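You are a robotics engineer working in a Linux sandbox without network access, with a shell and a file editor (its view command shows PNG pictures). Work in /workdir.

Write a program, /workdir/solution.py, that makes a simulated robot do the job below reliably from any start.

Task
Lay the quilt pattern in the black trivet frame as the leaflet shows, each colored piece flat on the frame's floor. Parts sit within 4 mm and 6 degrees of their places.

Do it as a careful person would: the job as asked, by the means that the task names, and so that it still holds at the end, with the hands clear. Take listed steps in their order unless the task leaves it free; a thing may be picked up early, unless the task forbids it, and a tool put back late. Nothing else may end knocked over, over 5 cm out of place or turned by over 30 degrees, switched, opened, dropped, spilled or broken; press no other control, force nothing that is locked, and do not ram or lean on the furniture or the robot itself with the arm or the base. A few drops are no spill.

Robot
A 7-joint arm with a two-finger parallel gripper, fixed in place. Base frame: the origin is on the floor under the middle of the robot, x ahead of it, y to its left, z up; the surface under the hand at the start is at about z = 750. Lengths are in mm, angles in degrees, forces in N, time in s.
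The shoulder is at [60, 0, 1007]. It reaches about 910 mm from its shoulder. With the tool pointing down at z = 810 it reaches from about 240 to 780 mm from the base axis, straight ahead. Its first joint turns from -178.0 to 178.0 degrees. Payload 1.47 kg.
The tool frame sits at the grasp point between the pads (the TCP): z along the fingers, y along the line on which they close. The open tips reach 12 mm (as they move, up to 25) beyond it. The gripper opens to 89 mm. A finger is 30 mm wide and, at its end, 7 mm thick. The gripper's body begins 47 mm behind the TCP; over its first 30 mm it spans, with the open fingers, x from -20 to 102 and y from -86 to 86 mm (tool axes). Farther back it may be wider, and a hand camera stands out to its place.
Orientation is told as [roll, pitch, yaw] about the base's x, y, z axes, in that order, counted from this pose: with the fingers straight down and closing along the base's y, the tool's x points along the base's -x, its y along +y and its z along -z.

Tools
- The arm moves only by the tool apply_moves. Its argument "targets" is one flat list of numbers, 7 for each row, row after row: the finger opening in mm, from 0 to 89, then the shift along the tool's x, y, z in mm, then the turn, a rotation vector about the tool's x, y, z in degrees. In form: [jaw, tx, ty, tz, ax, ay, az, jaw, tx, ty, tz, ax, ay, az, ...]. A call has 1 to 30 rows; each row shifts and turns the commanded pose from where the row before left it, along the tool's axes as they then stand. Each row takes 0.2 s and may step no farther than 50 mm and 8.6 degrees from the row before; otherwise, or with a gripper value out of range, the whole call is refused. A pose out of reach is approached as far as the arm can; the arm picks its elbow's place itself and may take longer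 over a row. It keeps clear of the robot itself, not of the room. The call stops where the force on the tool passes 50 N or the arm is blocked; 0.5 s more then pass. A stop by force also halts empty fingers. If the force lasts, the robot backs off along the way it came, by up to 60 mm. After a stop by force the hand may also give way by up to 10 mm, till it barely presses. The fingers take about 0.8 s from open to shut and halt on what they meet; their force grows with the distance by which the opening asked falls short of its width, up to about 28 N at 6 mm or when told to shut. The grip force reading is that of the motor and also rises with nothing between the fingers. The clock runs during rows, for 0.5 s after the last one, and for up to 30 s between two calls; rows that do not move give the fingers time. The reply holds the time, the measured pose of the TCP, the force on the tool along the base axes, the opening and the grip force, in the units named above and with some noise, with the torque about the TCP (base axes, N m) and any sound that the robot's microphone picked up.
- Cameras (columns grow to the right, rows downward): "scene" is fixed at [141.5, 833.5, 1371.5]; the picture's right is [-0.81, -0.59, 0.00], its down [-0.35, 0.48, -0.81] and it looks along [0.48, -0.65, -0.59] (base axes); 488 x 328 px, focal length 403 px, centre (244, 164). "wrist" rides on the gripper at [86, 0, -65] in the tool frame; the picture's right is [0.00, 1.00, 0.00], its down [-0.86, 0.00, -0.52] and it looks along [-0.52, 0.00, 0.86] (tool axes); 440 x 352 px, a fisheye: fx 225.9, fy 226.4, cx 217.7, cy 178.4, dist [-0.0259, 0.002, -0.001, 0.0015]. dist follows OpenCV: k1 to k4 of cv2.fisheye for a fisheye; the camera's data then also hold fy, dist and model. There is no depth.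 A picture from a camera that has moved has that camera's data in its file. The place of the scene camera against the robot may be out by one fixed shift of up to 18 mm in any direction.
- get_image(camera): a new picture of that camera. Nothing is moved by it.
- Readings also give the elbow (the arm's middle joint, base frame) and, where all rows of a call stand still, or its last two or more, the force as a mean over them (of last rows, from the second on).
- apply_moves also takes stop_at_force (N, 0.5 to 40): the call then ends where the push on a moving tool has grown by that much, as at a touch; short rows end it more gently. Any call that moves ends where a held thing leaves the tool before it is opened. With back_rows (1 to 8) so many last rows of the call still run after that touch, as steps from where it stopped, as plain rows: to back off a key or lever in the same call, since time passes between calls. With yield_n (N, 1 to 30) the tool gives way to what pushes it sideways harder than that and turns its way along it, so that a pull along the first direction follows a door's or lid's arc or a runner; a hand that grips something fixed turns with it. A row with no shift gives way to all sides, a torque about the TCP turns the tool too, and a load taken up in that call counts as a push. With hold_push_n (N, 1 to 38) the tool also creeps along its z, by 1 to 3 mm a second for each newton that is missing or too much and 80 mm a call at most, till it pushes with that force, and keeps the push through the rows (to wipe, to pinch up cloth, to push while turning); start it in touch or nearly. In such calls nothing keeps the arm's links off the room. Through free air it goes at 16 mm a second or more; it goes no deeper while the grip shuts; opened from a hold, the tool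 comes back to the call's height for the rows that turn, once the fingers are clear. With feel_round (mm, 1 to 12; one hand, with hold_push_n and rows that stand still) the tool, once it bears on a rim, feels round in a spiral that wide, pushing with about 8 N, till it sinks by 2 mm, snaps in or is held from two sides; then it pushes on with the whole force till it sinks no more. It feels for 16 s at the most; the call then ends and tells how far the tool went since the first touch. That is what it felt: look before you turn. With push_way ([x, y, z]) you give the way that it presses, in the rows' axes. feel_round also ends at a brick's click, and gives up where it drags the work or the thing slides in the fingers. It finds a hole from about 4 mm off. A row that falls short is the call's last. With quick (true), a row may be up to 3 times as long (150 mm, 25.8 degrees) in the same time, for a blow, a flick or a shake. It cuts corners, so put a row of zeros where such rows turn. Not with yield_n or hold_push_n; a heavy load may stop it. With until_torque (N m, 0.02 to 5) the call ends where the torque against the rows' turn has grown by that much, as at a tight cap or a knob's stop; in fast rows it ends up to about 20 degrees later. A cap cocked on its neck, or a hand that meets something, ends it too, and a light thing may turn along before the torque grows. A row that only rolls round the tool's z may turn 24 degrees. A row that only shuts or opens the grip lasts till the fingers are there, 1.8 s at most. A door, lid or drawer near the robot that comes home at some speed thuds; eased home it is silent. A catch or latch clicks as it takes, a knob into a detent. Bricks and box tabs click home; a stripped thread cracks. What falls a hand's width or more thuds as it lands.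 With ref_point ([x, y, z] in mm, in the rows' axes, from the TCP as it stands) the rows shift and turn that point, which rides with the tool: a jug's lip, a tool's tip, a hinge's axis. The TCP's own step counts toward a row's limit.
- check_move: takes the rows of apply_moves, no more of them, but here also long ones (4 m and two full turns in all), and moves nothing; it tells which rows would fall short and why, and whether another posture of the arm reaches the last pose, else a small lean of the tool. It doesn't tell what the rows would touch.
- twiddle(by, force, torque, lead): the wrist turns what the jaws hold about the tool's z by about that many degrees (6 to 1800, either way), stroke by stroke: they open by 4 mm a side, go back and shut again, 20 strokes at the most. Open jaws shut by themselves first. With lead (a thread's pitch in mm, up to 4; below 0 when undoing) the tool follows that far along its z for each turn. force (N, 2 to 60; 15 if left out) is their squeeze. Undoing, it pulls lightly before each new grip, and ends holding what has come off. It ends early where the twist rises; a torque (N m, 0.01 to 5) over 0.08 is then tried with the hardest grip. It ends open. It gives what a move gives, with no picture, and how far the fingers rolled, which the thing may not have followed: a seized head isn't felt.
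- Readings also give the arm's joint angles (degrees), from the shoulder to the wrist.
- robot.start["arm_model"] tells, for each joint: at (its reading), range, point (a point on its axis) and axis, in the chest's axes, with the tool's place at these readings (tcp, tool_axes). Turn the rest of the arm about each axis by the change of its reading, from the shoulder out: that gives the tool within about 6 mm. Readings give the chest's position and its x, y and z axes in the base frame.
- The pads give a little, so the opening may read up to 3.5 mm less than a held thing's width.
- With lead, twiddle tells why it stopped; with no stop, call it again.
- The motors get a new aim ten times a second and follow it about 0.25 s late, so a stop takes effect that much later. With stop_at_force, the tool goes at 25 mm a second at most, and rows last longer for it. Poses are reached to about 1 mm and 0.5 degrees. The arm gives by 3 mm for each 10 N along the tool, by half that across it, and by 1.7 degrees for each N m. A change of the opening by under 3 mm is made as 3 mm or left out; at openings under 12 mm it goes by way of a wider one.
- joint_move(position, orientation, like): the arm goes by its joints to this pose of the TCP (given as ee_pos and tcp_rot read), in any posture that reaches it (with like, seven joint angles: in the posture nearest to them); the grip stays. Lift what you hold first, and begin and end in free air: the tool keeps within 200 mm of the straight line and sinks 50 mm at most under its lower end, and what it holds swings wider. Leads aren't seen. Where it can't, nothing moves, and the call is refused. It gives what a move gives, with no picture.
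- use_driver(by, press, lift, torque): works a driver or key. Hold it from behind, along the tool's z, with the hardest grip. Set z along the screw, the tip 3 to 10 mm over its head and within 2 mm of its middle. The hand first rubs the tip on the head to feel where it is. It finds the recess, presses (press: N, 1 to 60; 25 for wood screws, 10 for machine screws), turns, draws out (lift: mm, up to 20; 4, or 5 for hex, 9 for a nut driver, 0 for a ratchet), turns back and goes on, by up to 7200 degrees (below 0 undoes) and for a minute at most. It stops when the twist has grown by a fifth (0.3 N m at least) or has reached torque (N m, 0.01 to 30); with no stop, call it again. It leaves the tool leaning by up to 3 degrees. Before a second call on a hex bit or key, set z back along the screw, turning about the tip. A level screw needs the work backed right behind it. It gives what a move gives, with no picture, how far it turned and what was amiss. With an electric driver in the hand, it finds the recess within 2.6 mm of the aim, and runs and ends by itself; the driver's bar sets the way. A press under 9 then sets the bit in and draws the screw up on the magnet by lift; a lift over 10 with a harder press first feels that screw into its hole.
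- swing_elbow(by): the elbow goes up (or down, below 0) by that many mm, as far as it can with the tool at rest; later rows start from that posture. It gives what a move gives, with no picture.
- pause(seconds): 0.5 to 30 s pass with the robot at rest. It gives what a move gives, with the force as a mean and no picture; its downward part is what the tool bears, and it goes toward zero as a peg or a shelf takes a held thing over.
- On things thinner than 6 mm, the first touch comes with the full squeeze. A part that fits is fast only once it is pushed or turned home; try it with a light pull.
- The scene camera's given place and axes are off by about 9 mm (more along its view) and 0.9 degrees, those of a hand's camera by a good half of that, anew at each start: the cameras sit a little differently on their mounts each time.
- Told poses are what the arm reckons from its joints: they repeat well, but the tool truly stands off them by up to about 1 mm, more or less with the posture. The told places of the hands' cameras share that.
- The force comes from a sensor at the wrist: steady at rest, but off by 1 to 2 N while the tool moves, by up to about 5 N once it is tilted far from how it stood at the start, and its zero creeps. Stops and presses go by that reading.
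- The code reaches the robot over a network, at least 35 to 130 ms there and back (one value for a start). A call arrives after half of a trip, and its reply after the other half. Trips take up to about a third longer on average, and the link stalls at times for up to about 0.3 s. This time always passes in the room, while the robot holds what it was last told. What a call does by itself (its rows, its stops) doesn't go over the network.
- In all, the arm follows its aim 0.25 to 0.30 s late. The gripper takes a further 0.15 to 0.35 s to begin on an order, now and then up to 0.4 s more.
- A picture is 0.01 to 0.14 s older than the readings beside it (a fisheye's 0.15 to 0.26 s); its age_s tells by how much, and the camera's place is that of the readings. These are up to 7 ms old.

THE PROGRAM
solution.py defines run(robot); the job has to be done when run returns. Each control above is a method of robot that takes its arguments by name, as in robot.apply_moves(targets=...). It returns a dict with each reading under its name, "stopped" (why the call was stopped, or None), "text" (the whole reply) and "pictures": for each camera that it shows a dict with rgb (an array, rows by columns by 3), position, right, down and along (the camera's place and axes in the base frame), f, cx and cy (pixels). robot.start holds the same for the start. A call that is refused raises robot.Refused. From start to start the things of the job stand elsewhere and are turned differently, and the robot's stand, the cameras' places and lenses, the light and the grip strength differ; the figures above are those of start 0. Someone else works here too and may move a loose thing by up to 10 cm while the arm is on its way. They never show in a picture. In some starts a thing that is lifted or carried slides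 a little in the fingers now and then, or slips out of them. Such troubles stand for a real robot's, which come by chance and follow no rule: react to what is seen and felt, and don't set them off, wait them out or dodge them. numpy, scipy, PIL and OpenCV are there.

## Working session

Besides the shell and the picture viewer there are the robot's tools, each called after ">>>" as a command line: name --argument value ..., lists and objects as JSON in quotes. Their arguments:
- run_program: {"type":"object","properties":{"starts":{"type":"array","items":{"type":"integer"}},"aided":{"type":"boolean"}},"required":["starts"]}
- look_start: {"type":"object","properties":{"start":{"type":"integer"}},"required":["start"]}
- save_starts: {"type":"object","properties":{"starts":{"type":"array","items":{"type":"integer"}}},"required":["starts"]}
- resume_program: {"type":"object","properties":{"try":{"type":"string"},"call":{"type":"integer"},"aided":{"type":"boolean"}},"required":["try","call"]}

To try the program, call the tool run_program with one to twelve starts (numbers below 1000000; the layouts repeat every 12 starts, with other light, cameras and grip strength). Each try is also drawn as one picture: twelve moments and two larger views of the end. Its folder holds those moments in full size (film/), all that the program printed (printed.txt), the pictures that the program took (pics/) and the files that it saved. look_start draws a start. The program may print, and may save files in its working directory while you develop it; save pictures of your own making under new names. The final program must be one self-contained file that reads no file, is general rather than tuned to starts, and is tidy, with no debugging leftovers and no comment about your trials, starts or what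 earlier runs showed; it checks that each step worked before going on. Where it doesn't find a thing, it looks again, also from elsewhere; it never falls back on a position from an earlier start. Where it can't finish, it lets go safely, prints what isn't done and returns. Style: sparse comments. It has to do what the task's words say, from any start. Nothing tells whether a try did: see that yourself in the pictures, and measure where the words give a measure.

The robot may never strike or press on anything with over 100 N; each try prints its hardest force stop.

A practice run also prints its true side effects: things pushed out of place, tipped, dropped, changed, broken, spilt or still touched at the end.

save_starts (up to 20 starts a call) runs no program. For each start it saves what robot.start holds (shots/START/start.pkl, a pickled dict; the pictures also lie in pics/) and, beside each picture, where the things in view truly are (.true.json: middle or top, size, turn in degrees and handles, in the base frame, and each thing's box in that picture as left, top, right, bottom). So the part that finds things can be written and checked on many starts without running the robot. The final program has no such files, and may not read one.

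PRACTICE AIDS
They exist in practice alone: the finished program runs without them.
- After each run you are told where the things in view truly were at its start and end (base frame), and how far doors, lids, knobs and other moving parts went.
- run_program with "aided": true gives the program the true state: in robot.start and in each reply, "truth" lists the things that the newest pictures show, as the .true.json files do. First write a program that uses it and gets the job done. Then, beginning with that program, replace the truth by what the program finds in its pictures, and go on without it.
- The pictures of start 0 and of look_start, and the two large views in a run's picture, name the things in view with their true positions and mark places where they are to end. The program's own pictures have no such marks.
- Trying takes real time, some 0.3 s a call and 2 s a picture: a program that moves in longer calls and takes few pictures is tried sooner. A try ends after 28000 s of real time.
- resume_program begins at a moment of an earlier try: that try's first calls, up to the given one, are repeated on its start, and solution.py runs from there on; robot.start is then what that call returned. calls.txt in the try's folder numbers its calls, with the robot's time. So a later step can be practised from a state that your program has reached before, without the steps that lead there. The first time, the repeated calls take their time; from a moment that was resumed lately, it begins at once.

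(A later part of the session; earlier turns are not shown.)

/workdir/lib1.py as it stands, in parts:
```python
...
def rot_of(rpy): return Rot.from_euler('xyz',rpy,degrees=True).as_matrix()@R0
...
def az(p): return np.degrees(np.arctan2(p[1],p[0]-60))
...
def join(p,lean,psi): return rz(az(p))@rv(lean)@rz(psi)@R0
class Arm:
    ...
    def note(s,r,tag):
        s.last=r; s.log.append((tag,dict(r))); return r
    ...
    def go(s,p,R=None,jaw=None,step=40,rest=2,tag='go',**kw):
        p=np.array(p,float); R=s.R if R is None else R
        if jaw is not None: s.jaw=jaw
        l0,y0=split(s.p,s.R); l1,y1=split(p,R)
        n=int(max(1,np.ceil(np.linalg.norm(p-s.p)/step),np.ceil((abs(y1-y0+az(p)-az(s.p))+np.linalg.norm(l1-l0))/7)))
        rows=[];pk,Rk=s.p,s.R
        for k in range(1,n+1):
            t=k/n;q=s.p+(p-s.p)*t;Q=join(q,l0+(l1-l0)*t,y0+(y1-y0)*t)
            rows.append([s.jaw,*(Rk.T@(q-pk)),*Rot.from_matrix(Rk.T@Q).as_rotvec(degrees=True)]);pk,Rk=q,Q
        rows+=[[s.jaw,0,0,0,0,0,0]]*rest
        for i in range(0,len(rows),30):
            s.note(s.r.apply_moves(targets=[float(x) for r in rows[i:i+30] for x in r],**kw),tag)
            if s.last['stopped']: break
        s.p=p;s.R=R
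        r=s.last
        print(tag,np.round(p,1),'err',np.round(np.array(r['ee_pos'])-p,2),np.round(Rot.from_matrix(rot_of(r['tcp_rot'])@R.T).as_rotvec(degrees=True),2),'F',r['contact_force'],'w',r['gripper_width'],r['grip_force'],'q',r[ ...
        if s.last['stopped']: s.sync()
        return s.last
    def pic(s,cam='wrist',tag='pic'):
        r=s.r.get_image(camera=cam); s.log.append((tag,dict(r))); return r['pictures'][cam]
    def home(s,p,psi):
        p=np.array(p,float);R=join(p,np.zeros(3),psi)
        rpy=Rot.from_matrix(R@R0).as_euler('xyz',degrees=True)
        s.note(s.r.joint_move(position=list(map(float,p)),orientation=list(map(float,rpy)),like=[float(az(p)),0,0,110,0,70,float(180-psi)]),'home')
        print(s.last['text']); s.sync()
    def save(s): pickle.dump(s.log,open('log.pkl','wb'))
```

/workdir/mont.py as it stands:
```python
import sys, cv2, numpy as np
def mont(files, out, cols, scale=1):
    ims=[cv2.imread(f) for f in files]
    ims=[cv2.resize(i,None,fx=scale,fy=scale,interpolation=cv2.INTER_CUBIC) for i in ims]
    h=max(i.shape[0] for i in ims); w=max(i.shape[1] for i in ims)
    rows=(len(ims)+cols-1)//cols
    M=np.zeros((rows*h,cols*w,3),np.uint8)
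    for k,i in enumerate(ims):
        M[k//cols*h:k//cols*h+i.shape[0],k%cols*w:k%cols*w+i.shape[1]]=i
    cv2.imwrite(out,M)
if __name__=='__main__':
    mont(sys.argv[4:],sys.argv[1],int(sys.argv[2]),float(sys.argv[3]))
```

```bash
cd /workdir; cat runs/*004*/printed.txt; ls runs/004*
```

```text
clock: 2.2
ee_pos: [449.6, -49.7, 949.6]
tcp_rot: [-0.2, 0.1, 82.6]
contact_force: [0.0, -0.4, -0.5]
moment: [0.08, -0.01, 0.0]
gripper_width: 88.8
grip_force: 0.0
joint angles: [-15.2, -13.8, 7.5, 134.3, 2.0, 59.2, 88.5]
elbow: [42.9, 12.0, 1304.0]
chest position: [0.0, 0.1, 1007.1]
chest axes: [[1.0, 0.0, -0.0001], [0.0, 1.0, 0.0], [0.0001, 0.0, 1.0]]
go [ 560. -250.  950.] err [ 0.3 -0.2 -0.6] [0.  0.2 0. ] F [-0.2, -0.1, 0.1] w 88.8 0.0 q [-24.6, 18.0, -2.2, 96.7, 0.6, 65.4, 63.0] t 4.4 
go [560. -50. 950.] err [ 0.  -0.2 -0.1] [ 0.   0.  -0.1] F [-0.3, -0.2, 0.6] w 88.8 0.0 q [-10.6, 7.1, 5.1, 111.3, -0.8, 61.6, 84.9] t 6.5 
go [560. 150. 950.] err [ 0.2 -0.1  0.8] [0.2 0.3 0.1] F [0.0, -0.1, 0.1] w 88.8 0.0 q [3.6, 11.2, 14.0, 106.2, -2.7, 63.2, 108.5] t 8.5 
go [560. 350. 950.] err [ 0.2 -0.3  0.7] [0.2 0.4 0.1] F [-0.1, -0.4, 0.0] w 88.8 0.1 q [19.5, 30.0, 20.7, 80.8, -10.4, 71.3, 130.9] t 10.6 
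go [571. 110. 830.] err [-0.6  0.1  0.7] [-0.2  0.2  0.3] F [-0.4, -0.2, 0.2] w 88.8 0.0 q [0.0, 20.5, 12.9, 114.8, -6.5, 45.6, 106.5] t 13.2 
go [571. 110. 830.] err [-0.2  0.8  0.7] [-0.1  0.1  0.1] F [-0.4, -0.2, 0.2] w 88.8 0.0 q [-14.0, 22.5, 28.0, 114.5, -14.5, 46.4, 22.3] t 16.8 
go [571. 110. 830.] err [-0.1  0.4  0.5] [ 0.   0.4 -0.2] F [-0.4, -0.2, -0.1] w 88.8 0.1 q [-28.4, 27.3, 44.1, 113.5, -24.8, 49.3, -60.5] t 20.5 
go [571. 110. 860.] err [0.5 0.5 0.1] [ 0.09 -0.05 -0.1 ] F [-0.3, -0.3, 0.0] w 88.8 0.0 q [-40.0, 30.1, 58.5, 112.0, -31.2, 55.4, -116.3] t 23.3 
go [571. 110. 860.] err [0.5 0.2 0.1] [ 0.11  0.41 -0.  ] F [-0.2, -0.2, 0.1] w 88.8 0.0 q [3.1, 17.7, 9.6, 113.0, -3.5, 50.0, 164.5] t 33.6 
go [571. 110. 870.] err [-0.2  0.2  0.6] [ 0.3   0.18 -0.22] F [-0.2, 0.5, 0.0] w 88.8 0.0 q [-20.6, 17.7, 25.8, 116.2, 23.9, 48.6, 78.2] t 37.2 
go [571. 110. 870.] err [-0.3 -0.1  0.8] [ 0.2   0.27 -0.43] F [0.1, -1.1, 0.1] w 88.8 0.1 q [9.6, 23.4, 13.4, 103.6, -30.5, 67.3, 128.1] t 39.9 
go [571. 110. 870.] err [-0.3  0.1  0.8] [ 0.   0.2 -0.1] F [0.4, 0.0, -0.5] w 88.8 0.0 q [-1.1, 6.7, 12.5, 135.8, -25.1, 14.5, 124.2] t 42.1 
go [571. 110. 870.] err [-0.2 -0.3  0.4] [ 0.2  0.1 -0.1] F [-0.2, -0.5, 0.2] w 88.8 0.0 q [-4.4, 32.8, 19.2, 88.1, -5.4, 80.3, 105.5] t 44.7 
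go [571. 110. 830.] err [-0.4  0.1  0.7] [0.  0.3 0. ] F [-0.1, -0.3, 0.1] w 88.8 0.2 q [-5.1, 21.1, 18.3, 114.6, -8.9, 46.0, 108.3] t 46.4 
fine [571.3 110.  830. ] err [-0.6  0.2  0.7] [0.1 0.3 0. ] F [0.0, -0.3, 0.1] w 88.8 0.1 q [-5.1, 21.1, 18.3, 114.5, -8.9, 46.0, 108.3] t 47.5 
fine [571.6 110.  830. ] err [-0.9  0.2  0.8] [0.1 0.3 0. ] F [0.0, -0.3, 0.0] w 88.8 0.1 q [-5.1, 21.1, 18.3, 114.5, -8.9, 46.0, 108.3] t 48.9 
fine [571.9 110.  830. ] err [-0.3  0.5  0.8] [0.1 0.3 0. ] F [-0.1, -0.3, 0.2] w 88.8 0.0 q [-5.0, 21.3, 18.3, 114.3, -8.9, 46.1, 108.4] t 50.0 
fine [571.6 110.  830. ] err [0.  0.5 0.8] [0.1 0.3 0. ] F [-0.3, -0.2, 0.3] w 88.8 0.2 q [-5.0, 21.3, 18.3, 114.3, -8.9, 46.1, 108.4] t 51.3 
fine [571.3 110.  830. ] err [0.3 0.5 0.8] [0.1 0.3 0. ] F [-0.3, -0.2, 0.3] w 88.8 0.0 q [-5.0, 21.3, 18.3, 114.3, -8.9, 46.1, 108.4] t 52.5 
fine [571. 110. 830.] err [-0.3  0.2  0.9] [0.1 0.3 0. ] F [0.1, -0.1, 0.1] w 88.8 0.0 q [-5.1, 21.1, 18.3, 114.5, -8.9, 46.0, 108.3] t 53.6 
fine [571.  110.3 830. ] err [-0.3 -0.1  0.8] [0.1 0.3 0. ] F [0.0, -0.2, 0.5] w 88.8 0.1 q [-5.1, 21.1, 18.3, 114.5, -8.9, 46.0, 108.3] t 54.8 
fine [571.  110.6 830. ] err [0.  0.9 0.9] [0.1 0.3 0. ] F [-0.1, -0.1, 0.2] w 88.8 0.1 q [-4.9, 21.2, 18.3, 114.4, -8.9, 46.0, 108.5] t 56.0 
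fine [571. 110. 830.] err [-0.4  0.1  0.8] [0.1 0.3 0. ] F [-0.1, 0.0, 0.1] w 88.8 0.0 q [-5.0, 21.1, 18.3, 114.5, -8.9, 46.0, 108.3] t 57.2 
fine [571.  110.  830.3] err [-0.4  0.1  0.5] [0.1 0.3 0. ] F [-0.2, 0.0, 0.2] w 88.8 0.1 q [-5.0, 21.1, 18.3, 114.5, -8.9, 46.0, 108.3] t 58.4 
fine [571.  110.  830.6] err [-0.3  0.1  0.2] [0.1 0.3 0. ] F [-0.2, -0.2, 0.2] w 88.8 0.1 q [-5.0, 21.1, 18.3, 114.5, -8.9, 46.0, 108.3] t 59.6 
fine [571. 110. 830.] err [-0.4  0.1  0.8] [0.1 0.3 0. ] F [-0.1, 0.0, 0.2] w 88.8 0.1 q [-5.0, 21.1, 18.3, 114.5, -8.9, 46.0, 108.3] t 60.8 
[570.6, 110.1, 830.8] [0.3, -0.1, 90.0] [-0.1, -0.1, 0.2]
[570.6, 110.1, 830.8] [0.3, -0.1, 90.0] [-0.2, -0.1, 0.0]
[570.6, 110.1, 830.8] [0.3, -0.1, 90.0] [-0.2, -0.1, 0.0]
go [571. 110. 800.] err [-0.7  0.7  0.4] [0.1 0.3 0. ] F [0.1, -0.2, 0.0] w 88.8 0.1 q [-4.1, 24.4, 17.2, 115.5, -10.3, 41.9, 109.3] t 65.4 
go [571. 110. 800.] err [-0.7  0.7  0.6] [0.1 0.3 0. ] F [-0.1, -0.2, 0.0] w 0.0 23.5 q [-4.1, 24.3, 17.2, 115.5, -10.3, 41.9, 109.3] t 68.2 
touch [571. 110. 755.] err [-0.2  1.1 25.1] [0.  0.3 0. ] F [-0.7, -0.3, 0.9] w 0.0 22.7 q [-3.3, 26.8, 16.2, 115.6, -11.3, 39.3, 110.0] t 71.2 stopped in row 13: the force on the tool changed by as much as was asked; the commanded pose now lies on the row's line, as far along as the tool got
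    [571.0, 111.1, 780.1] [0.3, -0.1, 90.0] [-0.2, -0.3, 0.3]
go [570.8 111.1 800. ] err [-0.2 -0.8  0.6] [ 0.1 -0.   0. ] F [-0.2, -0.2, -0.1] w 0.0 22.8 q [-3.8, 24.3, 16.7, 115.5, -10.1, 41.9, 109.1] t 73.7 
go [652. 110. 800.] err [-0.1 -1.3  0.1] [ 0.4 -0.  -0.4] F [-0.2, -0.5, 0.0] w 0.0 23.0 q [-1.6, 37.1, 14.3, 94.5, -10.8, 49.7, 107.4] t 75.9 
touch [652. 110. 755.] err [ 0.5 -0.9 31.8] [ 0.3 -0.  -0.4] F [-0.1, -0.3, 0.7] w 0.0 22.3 q [-1.1, 38.6, 13.8, 94.5, -11.1, 48.2, 107.6] t 78.4 stopped in row 9: the force on the tool changed by as much as was asked; the commanded pose now lies on the row's line, as far along as the tool got
    [652.3, 109.2, 786.8] [0.0, -0.4, 89.6] [-0.1, -0.3, 0.4]
go [652.5 109.1 800. ] err [-0.4  0.1 -0.4] [ 0.1 -0.  -0. ] F [-0.1, -0.3, 0.0] w 0.0 22.3 q [-1.3, 37.2, 14.0, 94.4, -10.6, 49.6, 107.3] t 80.7 
go [420. 110. 800.] err [-0.1 -1.  -0.8] [-0.3 -0.1  0. ] F [0.2, -0.5, 0.3] w 0.0 22.7 q [-1.3, 0.9, 18.2, 148.1, -1.2, 31.0, 107.9] t 83.5 
touch [420. 110. 755.] err [-0.5 -0.4 19.2] [-0.3 -0.1  0. ] F [-0.4, -0.7, 1.0] w 0.0 22.5 q [-1.0, 5.5, 17.5, 148.5, -4.4, 26.3, 110.4] t 87.0 stopped in row 15: the force on the tool changed by as much as was asked; the commanded pose now lies on the row's line, as far along as the tool got
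    [419.5, 109.7, 774.2] [-0.1, 0.3, 90.0] [-0.2, -0.3, 0.4]
go [419.5 109.6 800. ] err [-0.6 -0.3  0.1] [0. 0. 0.] F [-0.2, -0.3, -0.3] w 0.0 22.6 q [-1.1, 0.6, 18.1, 148.2, -1.0, 31.2, 107.9] t 89.4 
go [420. 110. 800.] err [-0.1 -0.1 -0.1] [0.1 0.2 0. ] F [-0.1, -0.2, 0.2] w 16.1 0.1 q [-1.2, 0.8, 18.1, 147.9, -0.2, 31.5, 107.1] t 91.2 
touch [420. 110. 755.] err [ 0.6 -0.5 20.3] [0.1 0.2 0. ] F [-0.4, -0.4, 0.9] w 16.1 0.1 q [-1.0, 5.5, 17.3, 148.2, -3.4, 26.7, 109.3] t 94.7 stopped in row 15: the force on the tool changed by as much as was asked; the commanded pose now lies on the row's line, as far along as the tool got
    [420.6, 109.5, 775.3] [0.2, -0.1, 90.0] [-0.2, -0.4, 0.3]
go [420.6 109.5 800. ] err [-1.3  0.5 -0.3] [0. 0. 0.] F [0.0, -0.5, 0.1] w 16.1 0.0 q [-1.0, 0.8, 18.0, 148.0, -0.2, 31.4, 107.1] t 97.1 
go [420. 110. 800.] err [-0.7  0.  -0.3] [0.1 0.2 0. ] F [0.0, -0.5, 0.2] w 24.0 0.1 q [-1.0, 0.8, 18.0, 148.0, -0.2, 31.4, 107.1] t 98.8 
touch [420. 110. 755.] err [ 0.1  0.2 20.2] [0.1 0.2 0. ] F [-0.2, -0.2, 0.7] w 24.0 0.0 q [-0.8, 5.5, 17.3, 148.3, -3.4, 26.7, 109.4] t 102.4 stopped in row 14: the force on the tool changed by as much as was asked; the commanded pose now lies on the row's line, as far along as the tool got
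    [420.2, 110.2, 775.2] [0.2, -0.1, 90.0] [0.1, 0.0, 0.1]
go [420.1 110.2 800. ] err [-1.2  0.1 -0.6] [-0.1 -0.6  0.4] F [-0.2, -0.3, -0.1] w 24.0 0.0 q [-0.8, 0.6, 17.9, 148.5, -0.6, 30.6, 107.2] t 104.8 
go [420. 110. 800.] err [-1.   0.3 -0.7] [ 0.  -0.4  0.4] F [-0.2, -0.3, 0.0] w 31.9 0.0 q [-0.8, 0.6, 17.9, 148.5, -0.6, 30.6, 107.2] t 106.6 
touch [420. 110. 755.] err [-0.4 -0.3 19.8] [ 0.  -0.3  0.4] F [-0.1, -0.2, 0.9] w 31.9 0.4 q [-0.7, 5.3, 17.2, 148.8, -3.8, 26.0, 109.4] t 110.1 stopped in row 15: the force on the tool changed by as much as was asked; the commanded pose now lies on the row's line, as far along as the tool got
    [419.6, 109.8, 774.8] [-0.4, 0.0, 90.4] [-0.1, -0.3, 0.6]
go [419.6 109.7 800. ] err [-0.4  0.  -0.1] [ 0.  -0.1  0. ] F [0.1, -0.2, 0.1] w 31.9 0.2 q [-0.8, 0.5, 17.8, 148.4, -0.6, 30.7, 107.1] t 112.4 
go [420. 110. 800.] err [-0.8 -0.3 -0.2] [-0.  -0.4 -0.1] F [0.1, -0.3, -0.1] w 49.9 0.0 q [-0.8, 0.5, 17.8, 148.4, -0.6, 30.7, 107.6] t 114.2 
touch [420. 110. 755.] err [-0.4 -0.3 18. ] [-0.  -0.4 -0.1] F [0.1, -0.2, 0.9] w 49.9 0.0 q [-0.6, 5.6, 17.0, 148.8, -4.1, 25.6, 110.1] t 117.8 stopped in row 15: the force on the tool changed by as much as was asked; the commanded pose now lies on the row's line, as far along as the tool got
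    [419.5, 109.6, 773.0] [-0.4, 0.0, 89.9] [0.0, -0.3, 1.0]
go [419.6 109.7 800. ] err [ 0.2  0.5 -0.2] [-0.1  0.1 -0. ] F [-0.3, -0.2, 0.2] w 49.9 0.0 q [-0.6, 0.7, 17.7, 148.2, -0.7, 30.9, 107.7] t 120.1 
go [420. 110. 800.] err [-0.1  0.2 -0.2] [ 0.1  0.5 -0.1] F [-0.5, -0.3, 0.2] w 70.0 0.2 q [-0.7, 1.1, 17.6, 147.6, -0.3, 31.8, 107.2] t 121.8 
touch [420. 110. 755.] err [ 0.1  0.2 13.8] [ 0.   0.4 -0.1] F [-1.0, 0.1, 1.7] w 70.0 0.1 q [-0.3, 6.8, 16.6, 148.1, -4.1, 25.9, 110.0] t 126.0 stopped in row 18: the force on the tool changed by as much as was asked; the commanded pose now lies on the row's line, as far along as the tool got
    [420.3, 110.1, 768.8] [0.4, 0.0, 89.9] [-0.7, -0.2, 1.3]
go [420.1 110.2 800. ] err [-0.2  1.1  0. ] [ 0.1 -0.   0. ] F [-0.4, -0.3, 0.0] w 70.0 0.1 q [-0.5, 1.1, 17.5, 147.6, -0.3, 31.8, 107.3] t 128.3 
go [420. 110. 800.] err [ 0.4  0.4 -0.2] [-0.  -0.2 -0.1] F [-0.1, -0.3, 0.0] w 88.8 0.0 q [-0.5, 0.8, 17.5, 148.1, -0.7, 31.0, 107.7] t 130.1 
touch [420. 110. 755.] err [0.  0.3 7.3] [-0.  -0.2 -0.1] F [-0.4, -0.1, 0.5] w 88.8 0.0 q [0.1, 7.8, 16.2, 148.6, -5.6, 23.8, 111.3] t 134.8 stopped in row 21: the force on the tool changed by as much as was asked; the commanded pose now lies on the row's line, as far along as the tool got
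    [420.0, 110.3, 762.4] [-0.2, 0.0, 89.9] [-0.6, -0.1, 0.4]
clock: 135.9
ee_pos: [420.0, 110.3, 762.4]
tcp_rot: [-0.2, 0.0, 89.9]
contact_force: [-0.6, -0.1, 0.4]
mean force: [-0.38, -0.16, 0.48]
moment: [0.03, -0.07, 0.0]
gripper_width: 88.8
grip_force: 0.0
joint angles: [0.1, 7.8, 16.1, 148.6, -5.6, 23.8, 111.3]
elbow: [150.0, 15.0, 1290.1]
chest position: [-0.1, 0.1, 1007.1]
chest axes: [[1.0, 0.0, 0.0], [0.0, 1.0, 0.0], [0.0, 0.0, 1.0]]
go [420.  110.3 850. ] err [ 0.2  0.2 -0.1] [-0.  -0.1 -0. ] F [-0.4, -0.4, -0.2] w 88.8 0.0 q [0.1, -7.3, 17.2, 146.0, 3.1, 40.8, 104.8] t 137.5 
calls.txt
film
film.png
log.pkl
pics
printed.txt
solution.py
```

```bash
cd /workdir; ls runs/004_start0/pics/*wrist.png | tr '\n' ' '; python3 mont.py v/a.png 3 1.4 $(ls runs/004_start0/pics/*wrist.png | sed -n '2,7p;11p;17,18p'); python3 - <<'E'
import pickle,numpy as np
from lib1 import *
np.set_printoptions(precision=3,suppress=True,linewidth=200)
L=pickle.load(open('runs/004_start0/log.pkl','rb'))
last=None
for t,r in L:
    if 'ee_pos' in r: last=r
    if t=='pic' and 'wrist' in r['pictures']:
        w=r['pictures']['wrist'];R=rot_of(last['tcp_rot'])
        print(R.T@(w['position']-np.array(last['ee_pos'])),R.T@w['along'],R.T@w['right'],w['position'],w['along'],w['age_s'],r['taken'] if 0 else '')
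print(r.keys(), L[-8][1].keys())
E
```

```text
runs/004_start0/pics/000_wrist.png runs/004_start0/pics/003_wrist.png runs/004_start0/pics/006_wrist.png runs/004_start0/pics/008_wrist.png runs/004_start0/pics/010_wrist.png runs/004_start0/pics/013_wrist.png runs/004_start0/pics/016_wrist.png runs/004_start0/pics/018_wrist.png runs/004_start0/pics/021_wrist.png runs/004_start0/pics/025_wrist.png runs/004_start0/pics/028_wrist.png runs/004_start0/pics/030_wrist.png runs/004_start0/pics/032_wrist.png runs/004_start0/pics/035_wrist.png runs/004_start0/pics/055_wrist.png runs/004_start0/pics/056_wrist.png runs/004_start0/pics/063_wrist.png runs/004_start0/pics/069_wrist.png runs/004_start0/pics/075_wrist.png runs/004_start0/pics/082_wrist.png [ 85.9     0.324 -64.099] [-0.516  0.     0.856] [-0.001  1.    -0.001] [ 560.2 -336.1 1013.5] [-0.003  0.516 -0.856] 0.206 
[ 86.101   0.45  -64.2  ] [-0.516  0.     0.856] [ 0.  1. -0.] [ 559.4 -136.3 1014.1] [ 0.001  0.516 -0.856] 0.208 
[ 86.276   0.488 -64.4  ] [-0.518 -0.001  0.856] [-0.001  1.     0.   ] [ 560.2   63.4 1014.9] [-0.005  0.52  -0.854] 0.197 
[ 85.876   0.699 -64.297] [-0.517 -0.001  0.856] [-0.001  1.     0.001] [ 560.1  263.6 1014.7] [-0.006  0.519 -0.855] 0.208 
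[ 86.024   0.473 -64.099] [-0.518 -0.     0.856] [-0.001  1.    -0.   ] [570.6  24.3 895.1] [-0.005  0.515 -0.857] 0.192 
[ 85.689  -0.238 -64.35 ] [-0.516 -0.001  0.856] [-0.001  1.    -0.   ] [656.6 111.3 894.9] [-0.518 -0.002 -0.855] 0.2 
[ 86.501  -0.352 -64.499] [-0.517 -0.     0.856] [-0.001  1.    -0.001] [571.3 196.9 895. ] [-0.008 -0.517 -0.856] 0.209 
[ 86.911  -0.104 -64.2  ] [-0.517 -0.001  0.856] [-0.001  1.     0.001] [496.2 153.9 924.3] [ 0.447 -0.259 -0.856] 0.19 
[ 86.841   0.512 -64.444] [-0.517  0.     0.856] [ 0.  1. -0.] [496.5  67.1 925. ] [ 0.441  0.26  -0.859] 0.216 
[ 86.366   0.472 -64.162] [-0.517 -0.     0.856] [-0.001  1.    -0.   ] [570.    4.7 891.7] [ 0.001  0.833 -0.553] 0.191 
[ 85.804   0.67  -64.34 ] [-0.518  0.     0.856] [ 0.  1. -0.] [570.1  59.  965.2] [-0.004  0.111 -0.994] 0.218 
[ 85.649   0.653 -64.745] [-0.516 -0.001  0.857] [-0.     1.     0.001] [542.8  24.5 929.3] [ 0.361  0.515 -0.777] 0.214 
[ 85.953   0.322 -63.88 ] [-0.518 -0.     0.855] [-0.001  1.     0.   ] [592.3  23.5 930.2] [-0.293  0.521 -0.802] 0.218 
[ 85.988   0.036 -64.251] [-0.516  0.     0.856] [ 0.  1. -0.] [570.9  24.  894.9] [-0.005  0.518 -0.856] 0.213 
[ 85.988   0.036 -64.251] [-0.516  0.     0.856] [ 0.  1. -0.] [570.9  24.  894.9] [-0.005  0.518 -0.856] 0.194 
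[ 86.188   0.337 -64.45 ] [-0.516  0.     0.856] [-0.  1.  0.] [571.   24.8 844.4] [-0.004  0.518 -0.856] 0.214 
[ 86.059   0.596 -64.302] [-0.517 -0.001  0.856] [-0.001  1.     0.001] [651.1  22.7 850.5] [ 0.005  0.522 -0.853] 0.203 
[ 85.839   0.488 -64.452] [-0.517 -0.001  0.856] [-0.001  1.     0.   ] [418.9  24.2 839.1] [ 0.002  0.512 -0.859] 0.212 
[ 85.888   0.524 -64.049] [-0.517 -0.001  0.856] [-0.001  1.     0.   ] [420.3  23.5 839.2] [-0.002  0.518 -0.855] 0.213 
dict_keys(['stopped', 'text', 'clock', 'ee_pos', 'tcp_rot', 'contact_force', 'mean force', 'moment', 'gripper_width', 'grip_force', 'joint angles', 'elbow', "joints allow a turn about the tool's z of", 'chest position', 'chest axes', 'pictures']) dict_keys(['stopped', 'text', 'clock', 'ee_pos', 'tcp_rot', 'contact_force', 'mean force', 'moment', 'gripper_width', 'grip_force', 'joint angles', 'elbow', "joints allow a turn about the tool's z of", 'chest position', 'chest axes', 'pictures'])
```

View /workdir/v/a.png

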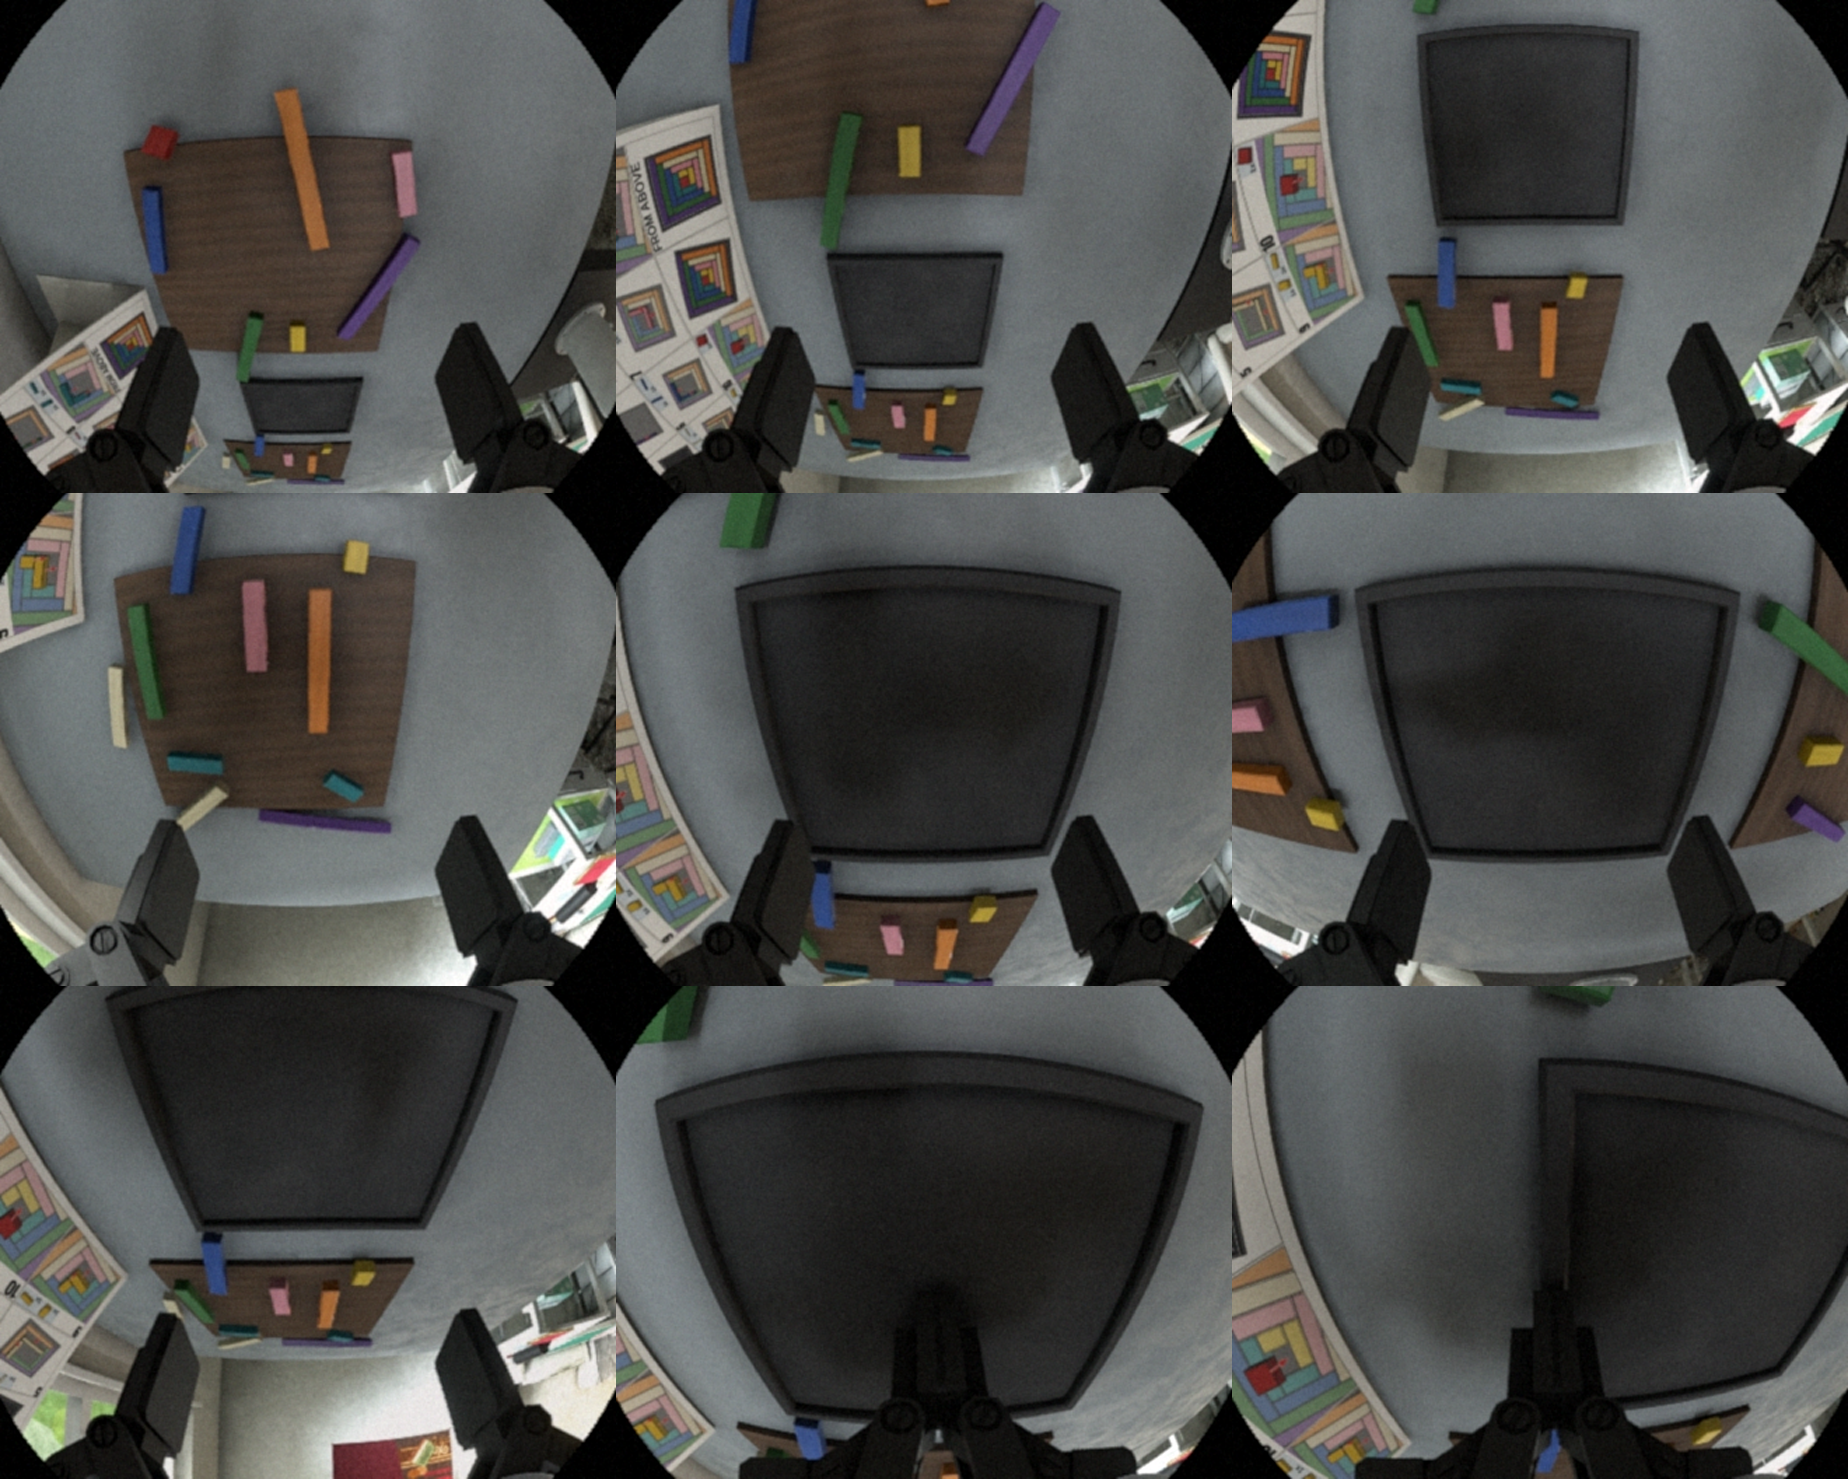

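```bash
cd /workdir; python3 - <<'E'
import cv2,numpy as np
def crop(f,x,y,w,h,s,g=2):
    a=cv2.imread('runs/004_start0/pics/'+f)[y:y+h,x:x+w]
    return cv2.resize(np.clip(a*float(g),0,255).astype(np.uint8),None,fx=s,fy=s,interpolation=cv2.INTER_NEAREST)
A=np.hstack([crop('016_wrist.png',0,40,130,200,4,2.2),crop('016_wrist.png',310,40,130,200,4,2.2),crop('069_wrist.png',170,40,130,200,4,3)])
cv2.imwrite('v/a.png',A)
a=cv2.imread('runs/004_start0/pics/069_wrist.png').astype(float)
print(a[100:104,212:252].mean((0,2)).round())
a=cv2.imread('runs/004_start0/pics/010_wrist.png').astype(float)
print(a[100:104,216:240].mean(0).round().T)
E
```

```text
[46. 42. 42. 42. 40. 38. 35. 30. 24. 23. 23. 23. 24. 26. 28. 26. 26. 27.
 28. 29. 28. 31. 28. 26. 28. 29. 30. 28. 28. 34. 32. 30. 26. 20. 17. 18.
 16. 18. 19. 21.]
[[ 29.  25.  22.  26.  41.  49.  49.  46.  46.  48.  50.  48.  49.  47.
   47.  45.  46.  48.  50.  44.  36.  34.  36.  37.]
 [ 33.  31.  28.  36.  61.  78.  85.  87.  88.  90.  93.  91.  90.  88.
   87.  84.  86.  88.  84.  71.  52.  42.  40.  40.]
 [ 41.  38.  38.  54.  90. 120. 136. 142. 144. 146. 149. 150. 149. 144.
  142. 139. 141. 142. 134. 111.  81.  58.  50.  48.]]
```

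View /workdir/v/a.png

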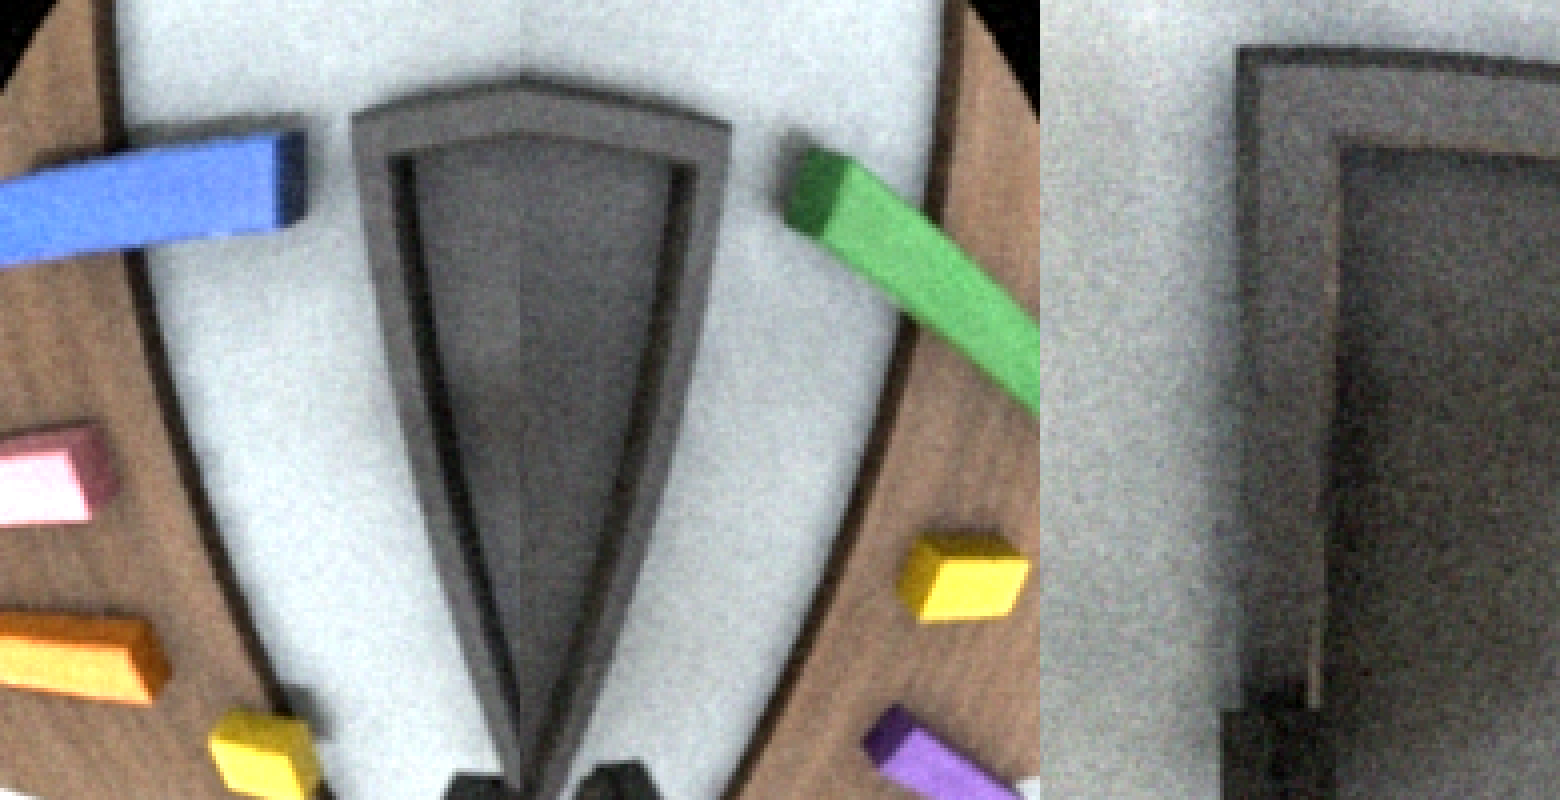

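>>> save_starts --starts '[12,13,14,15,16,17,18,19,20,21,22,23]'

```text
shots/12: start.pkl, pics/000_scene.true.json, pics/000_wrist.true.json
shots/13: start.pkl, pics/000_scene.true.json, pics/000_wrist.true.json
shots/14: start.pkl, pics/000_scene.true.json, pics/000_wrist.true.json
shots/15: start.pkl, pics/000_scene.true.json, pics/000_wrist.true.json
shots/16: start.pkl, pics/000_scene.true.json, pics/000_wrist.true.json
shots/17: start.pkl, pics/000_scene.true.json, pics/000_wrist.true.json
shots/18: start.pkl, pics/000_scene.true.json, pics/000_wrist.true.json
shots/19: start.pkl, pics/000_scene.true.json, pics/000_wrist.true.json
shots/20: start.pkl, pics/000_scene.true.json, pics/000_wrist.true.json
shots/21: start.pkl, pics/000_scene.true.json, pics/000_wrist.true.json
shots/22: start.pkl, pics/000_scene.true.json, pics/000_wrist.true.json
shots/23: start.pkl, pics/000_scene.true.json, pics/000_wrist.true.json
```

```bash
cd /workdir; python3 - <<'E'
import json,pickle,numpy as np,cv2
def T(s):
    T={}
    for c in ['scene','wrist']:
        for t in json.load(open(f'shots/{s}/pics/000_{c}.true.json'))['things']:
            T[(t['name'],tuple(t['size']))]=t
    return T
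for s in range(12):
    a,b=T(s),T(s+12)
    d=pickle.load(open(f'shots/{s+12}/start.pkl','rb'))
    print(s,max(np.abs(np.array(a[k]['centre'])-b[k]['centre']).max() for k in a if k in b),d['ee_pos'],d['chest position'],d['pictures']['wrist']['f'],[(k,b[k]['centre'],b[k]['yaw'],b[k]['tilt']) for k in b if k not in a])
ims=[]
for s in range(24):
    p=pickle.load(open(f'shots/{s}/start.pkl','rb'))['pictures']['scene']
    u,v=np.meshgrid(np.arange(330,-230,-1.75),np.arange(340,-30,-1.75))
    P=np.stack([770+0.5*v,u,750+0.866*v],-1)-p['position']
    z=P@p['along'];x=P@p['right']/z*p['f']+p['cx'];y=P@p['down']/z*p['f']+p['cy']
    ims.append(cv2.remap(p['rgb'][...,::-1].copy(),x.astype('f'),y.astype('f'),cv2.INTER_CUBIC))
cv2.imwrite('v/a.png',np.vstack([np.hstack(ims[i:i+6]) for i in range(0,24,6)]))
E
```

```text
0 0.0 [421.7, 133.1, 1013.8] [-0.1, -0.1, 1007.0] 225.9 []
1 0.0 [459.7, -189.9, 1017.9] [-0.0, 0.1, 1007.0] 225.9 []
2 0.0 [321.7, 403.9, 1010.9] [0.1, 0.1, 1007.0] 225.9 []
3 0.0 [423.2, -187.6, 1064.3] [-0.1, -0.0, 1007.2] 225.9 []
4 0.0 [380.7, 92.3, 1069.1] [0.2, -0.1, 1007.0] 225.9 []
5 0.0 [525.2, -42.3, 1014.6] [0.0, -0.2, 1007.0] 225.9 []
6 0.0 [347.4, 338.7, 1024.2] [0.1, -0.1, 1007.0] 225.9 []
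7 0.0 [394.5, 111.7, 1054.3] [0.1, 0.1, 1007.1] 225.9 []
8 0.0 [375.0, -8.3, 1079.8] [0.1, 0.2, 1006.8] 225.9 []
9 0.0 [444.8, 281.1, 1047.7] [-0.1, 0.1, 1006.8] 225.9 []
10 0.0 [452.6, 95.1, 1060.0] [-0.0, 0.1, 1007.2] 225.9 []
11 0.0 [390.4, 26.1, 1097.1] [-0.1, -0.2, 1006.9] 225.9 []
```

View /workdir/v/a.png

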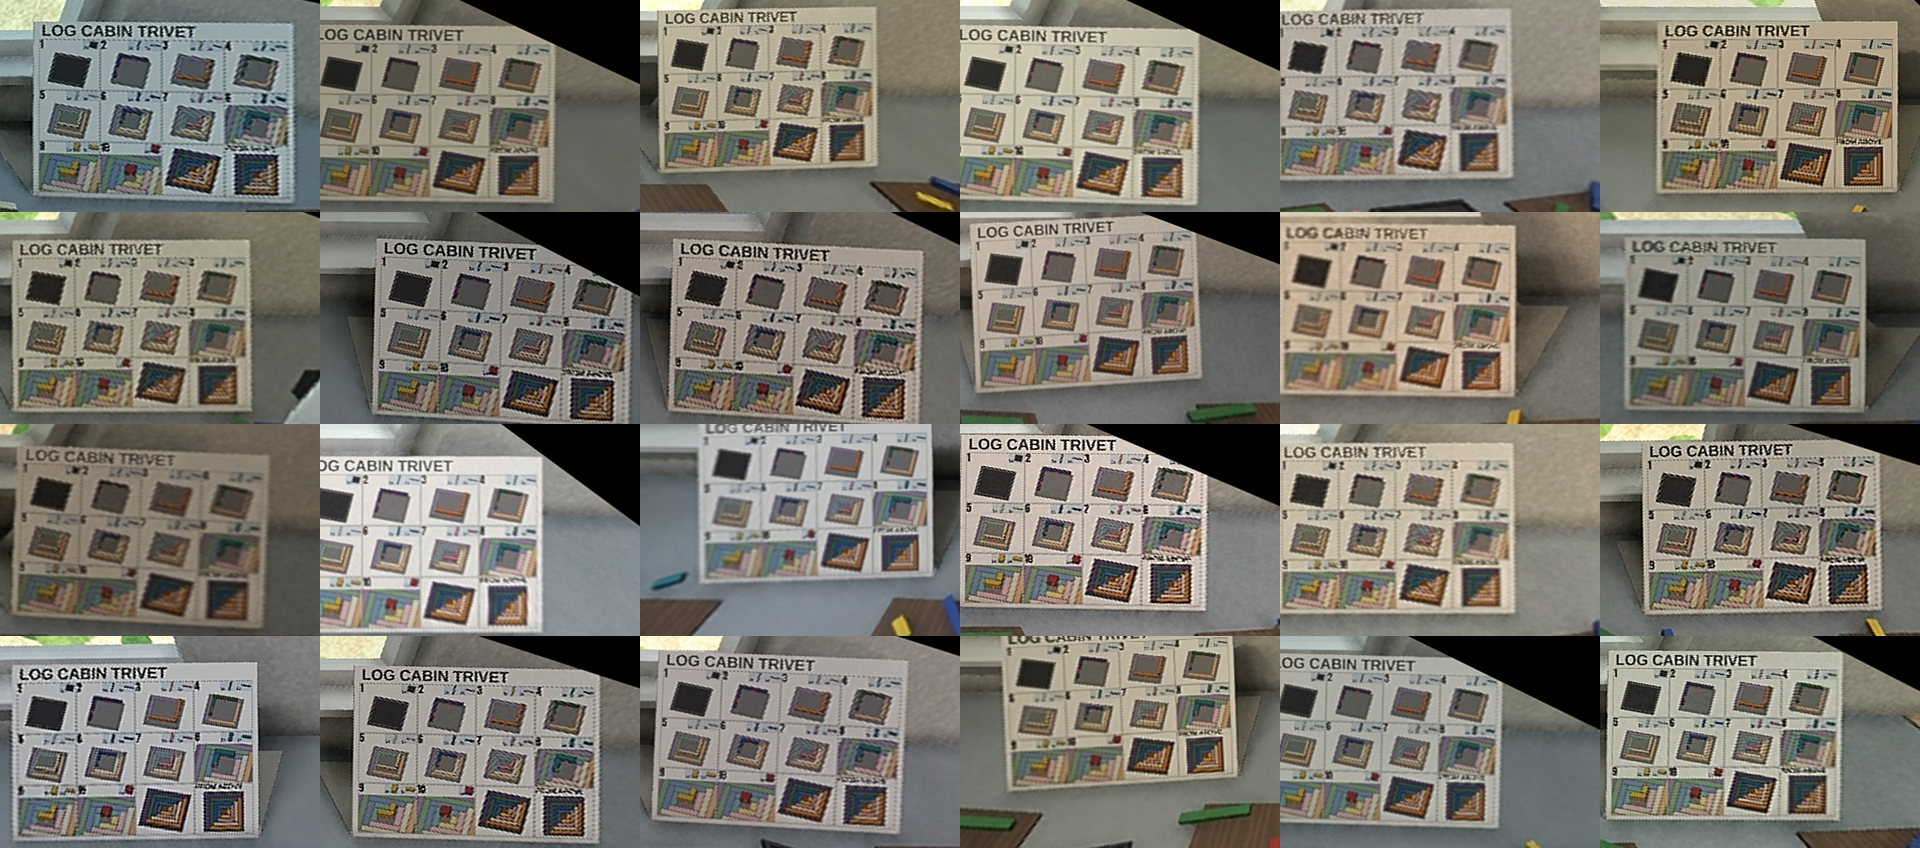

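```bash
cd /workdir; sed 's/^        print(tag,/        if tag!="go" or r["stopped"]: print(tag,/; s/print(s.last\[.text.\]); s.sync/s.sync/' lib1.py > solution.py; cat >> solution.py <<'E'
def run(robot):
    a=Arm(robot)
    T={}
    def upd(r):
        tr=r.get('truth')
        if tr:
            for t in (tr['things'] if isinstance(tr,dict) and 'things' in tr else tr): T[(t['name'],tuple(t['size']))]=t
    upd(robot.start)
    pol=lambda r,d,z: np.array([60+r*np.cos(np.radians(d)),r*np.sin(np.radians(d)),z])
    order=[-30,-12,6,24,42]
    if robot.start['ee_pos'][1]>50: order=order[::-1]
    a.home(pol(430,order[1],1000),180)
    out=np.array([0,-30.,0])
    for d in order:
        p=pol(590,d,960); a.go(p,join(p,out,180)); a.pic(tag='survey'); upd(a.log[-1][1])
    f=np.array([t for k,t in T.items() if 'frame' in k[0]][0]['centre'])
    p=np.array([f[0],f[1],900]); a.go(p,join(p,np.zeros(3),180))
    for psi,z in [(180,835),(90,835),(25,870),(270,835),(335,870)]:
        p=np.array([f[0],f[1],z]); a.go(p,join(p,np.zeros(3),psi)); a.pic(tag='frame')
    p=np.array([f[0]-40,f[1],850]); a.go(p,join(p,out,180)); a.pic(tag='frame')
    p=np.array([f[0],f[1],800]); a.go(p,join(p,np.zeros(3),180),jaw=16,rest=5)
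    a.go([f[0],f[1],765],step=2,rest=0,stop_at_force=3,tag='touch'); a.note(robot.pause(seconds=0.5),'touched')
    a.go(p); p=np.array([f[0]-150,f[1],800]); a.go(p,join(p,np.zeros(3),180))
    a.go([p[0],p[1],765],step=2,rest=0,stop_at_force=3,tag='touch'); a.note(robot.pause(seconds=0.5),'touched'); a.pic(tag='tip')
    p[2]=850; a.go(p,jaw=89)
    for k,t in sorted(T.items(),key=lambda kt:kt[1]['centre'][1]):
        if 'inlay' in k[0] and t['tilt']>8:
            c=np.array(t['centre'])
            for s in(-1,1):
                d=az(c); r=min(np.hypot(c[0]-60,c[1])-50,760)
                p=pol(r,d+s*np.degrees(45/r),825); a.go(p,join(p,out,180)); a.pic(tag='piece %d %d'%(k[1][0],'long' in k[0]))
    a.log.append(('truth',T))
    a.save()
E
```

```text
(no output)
```

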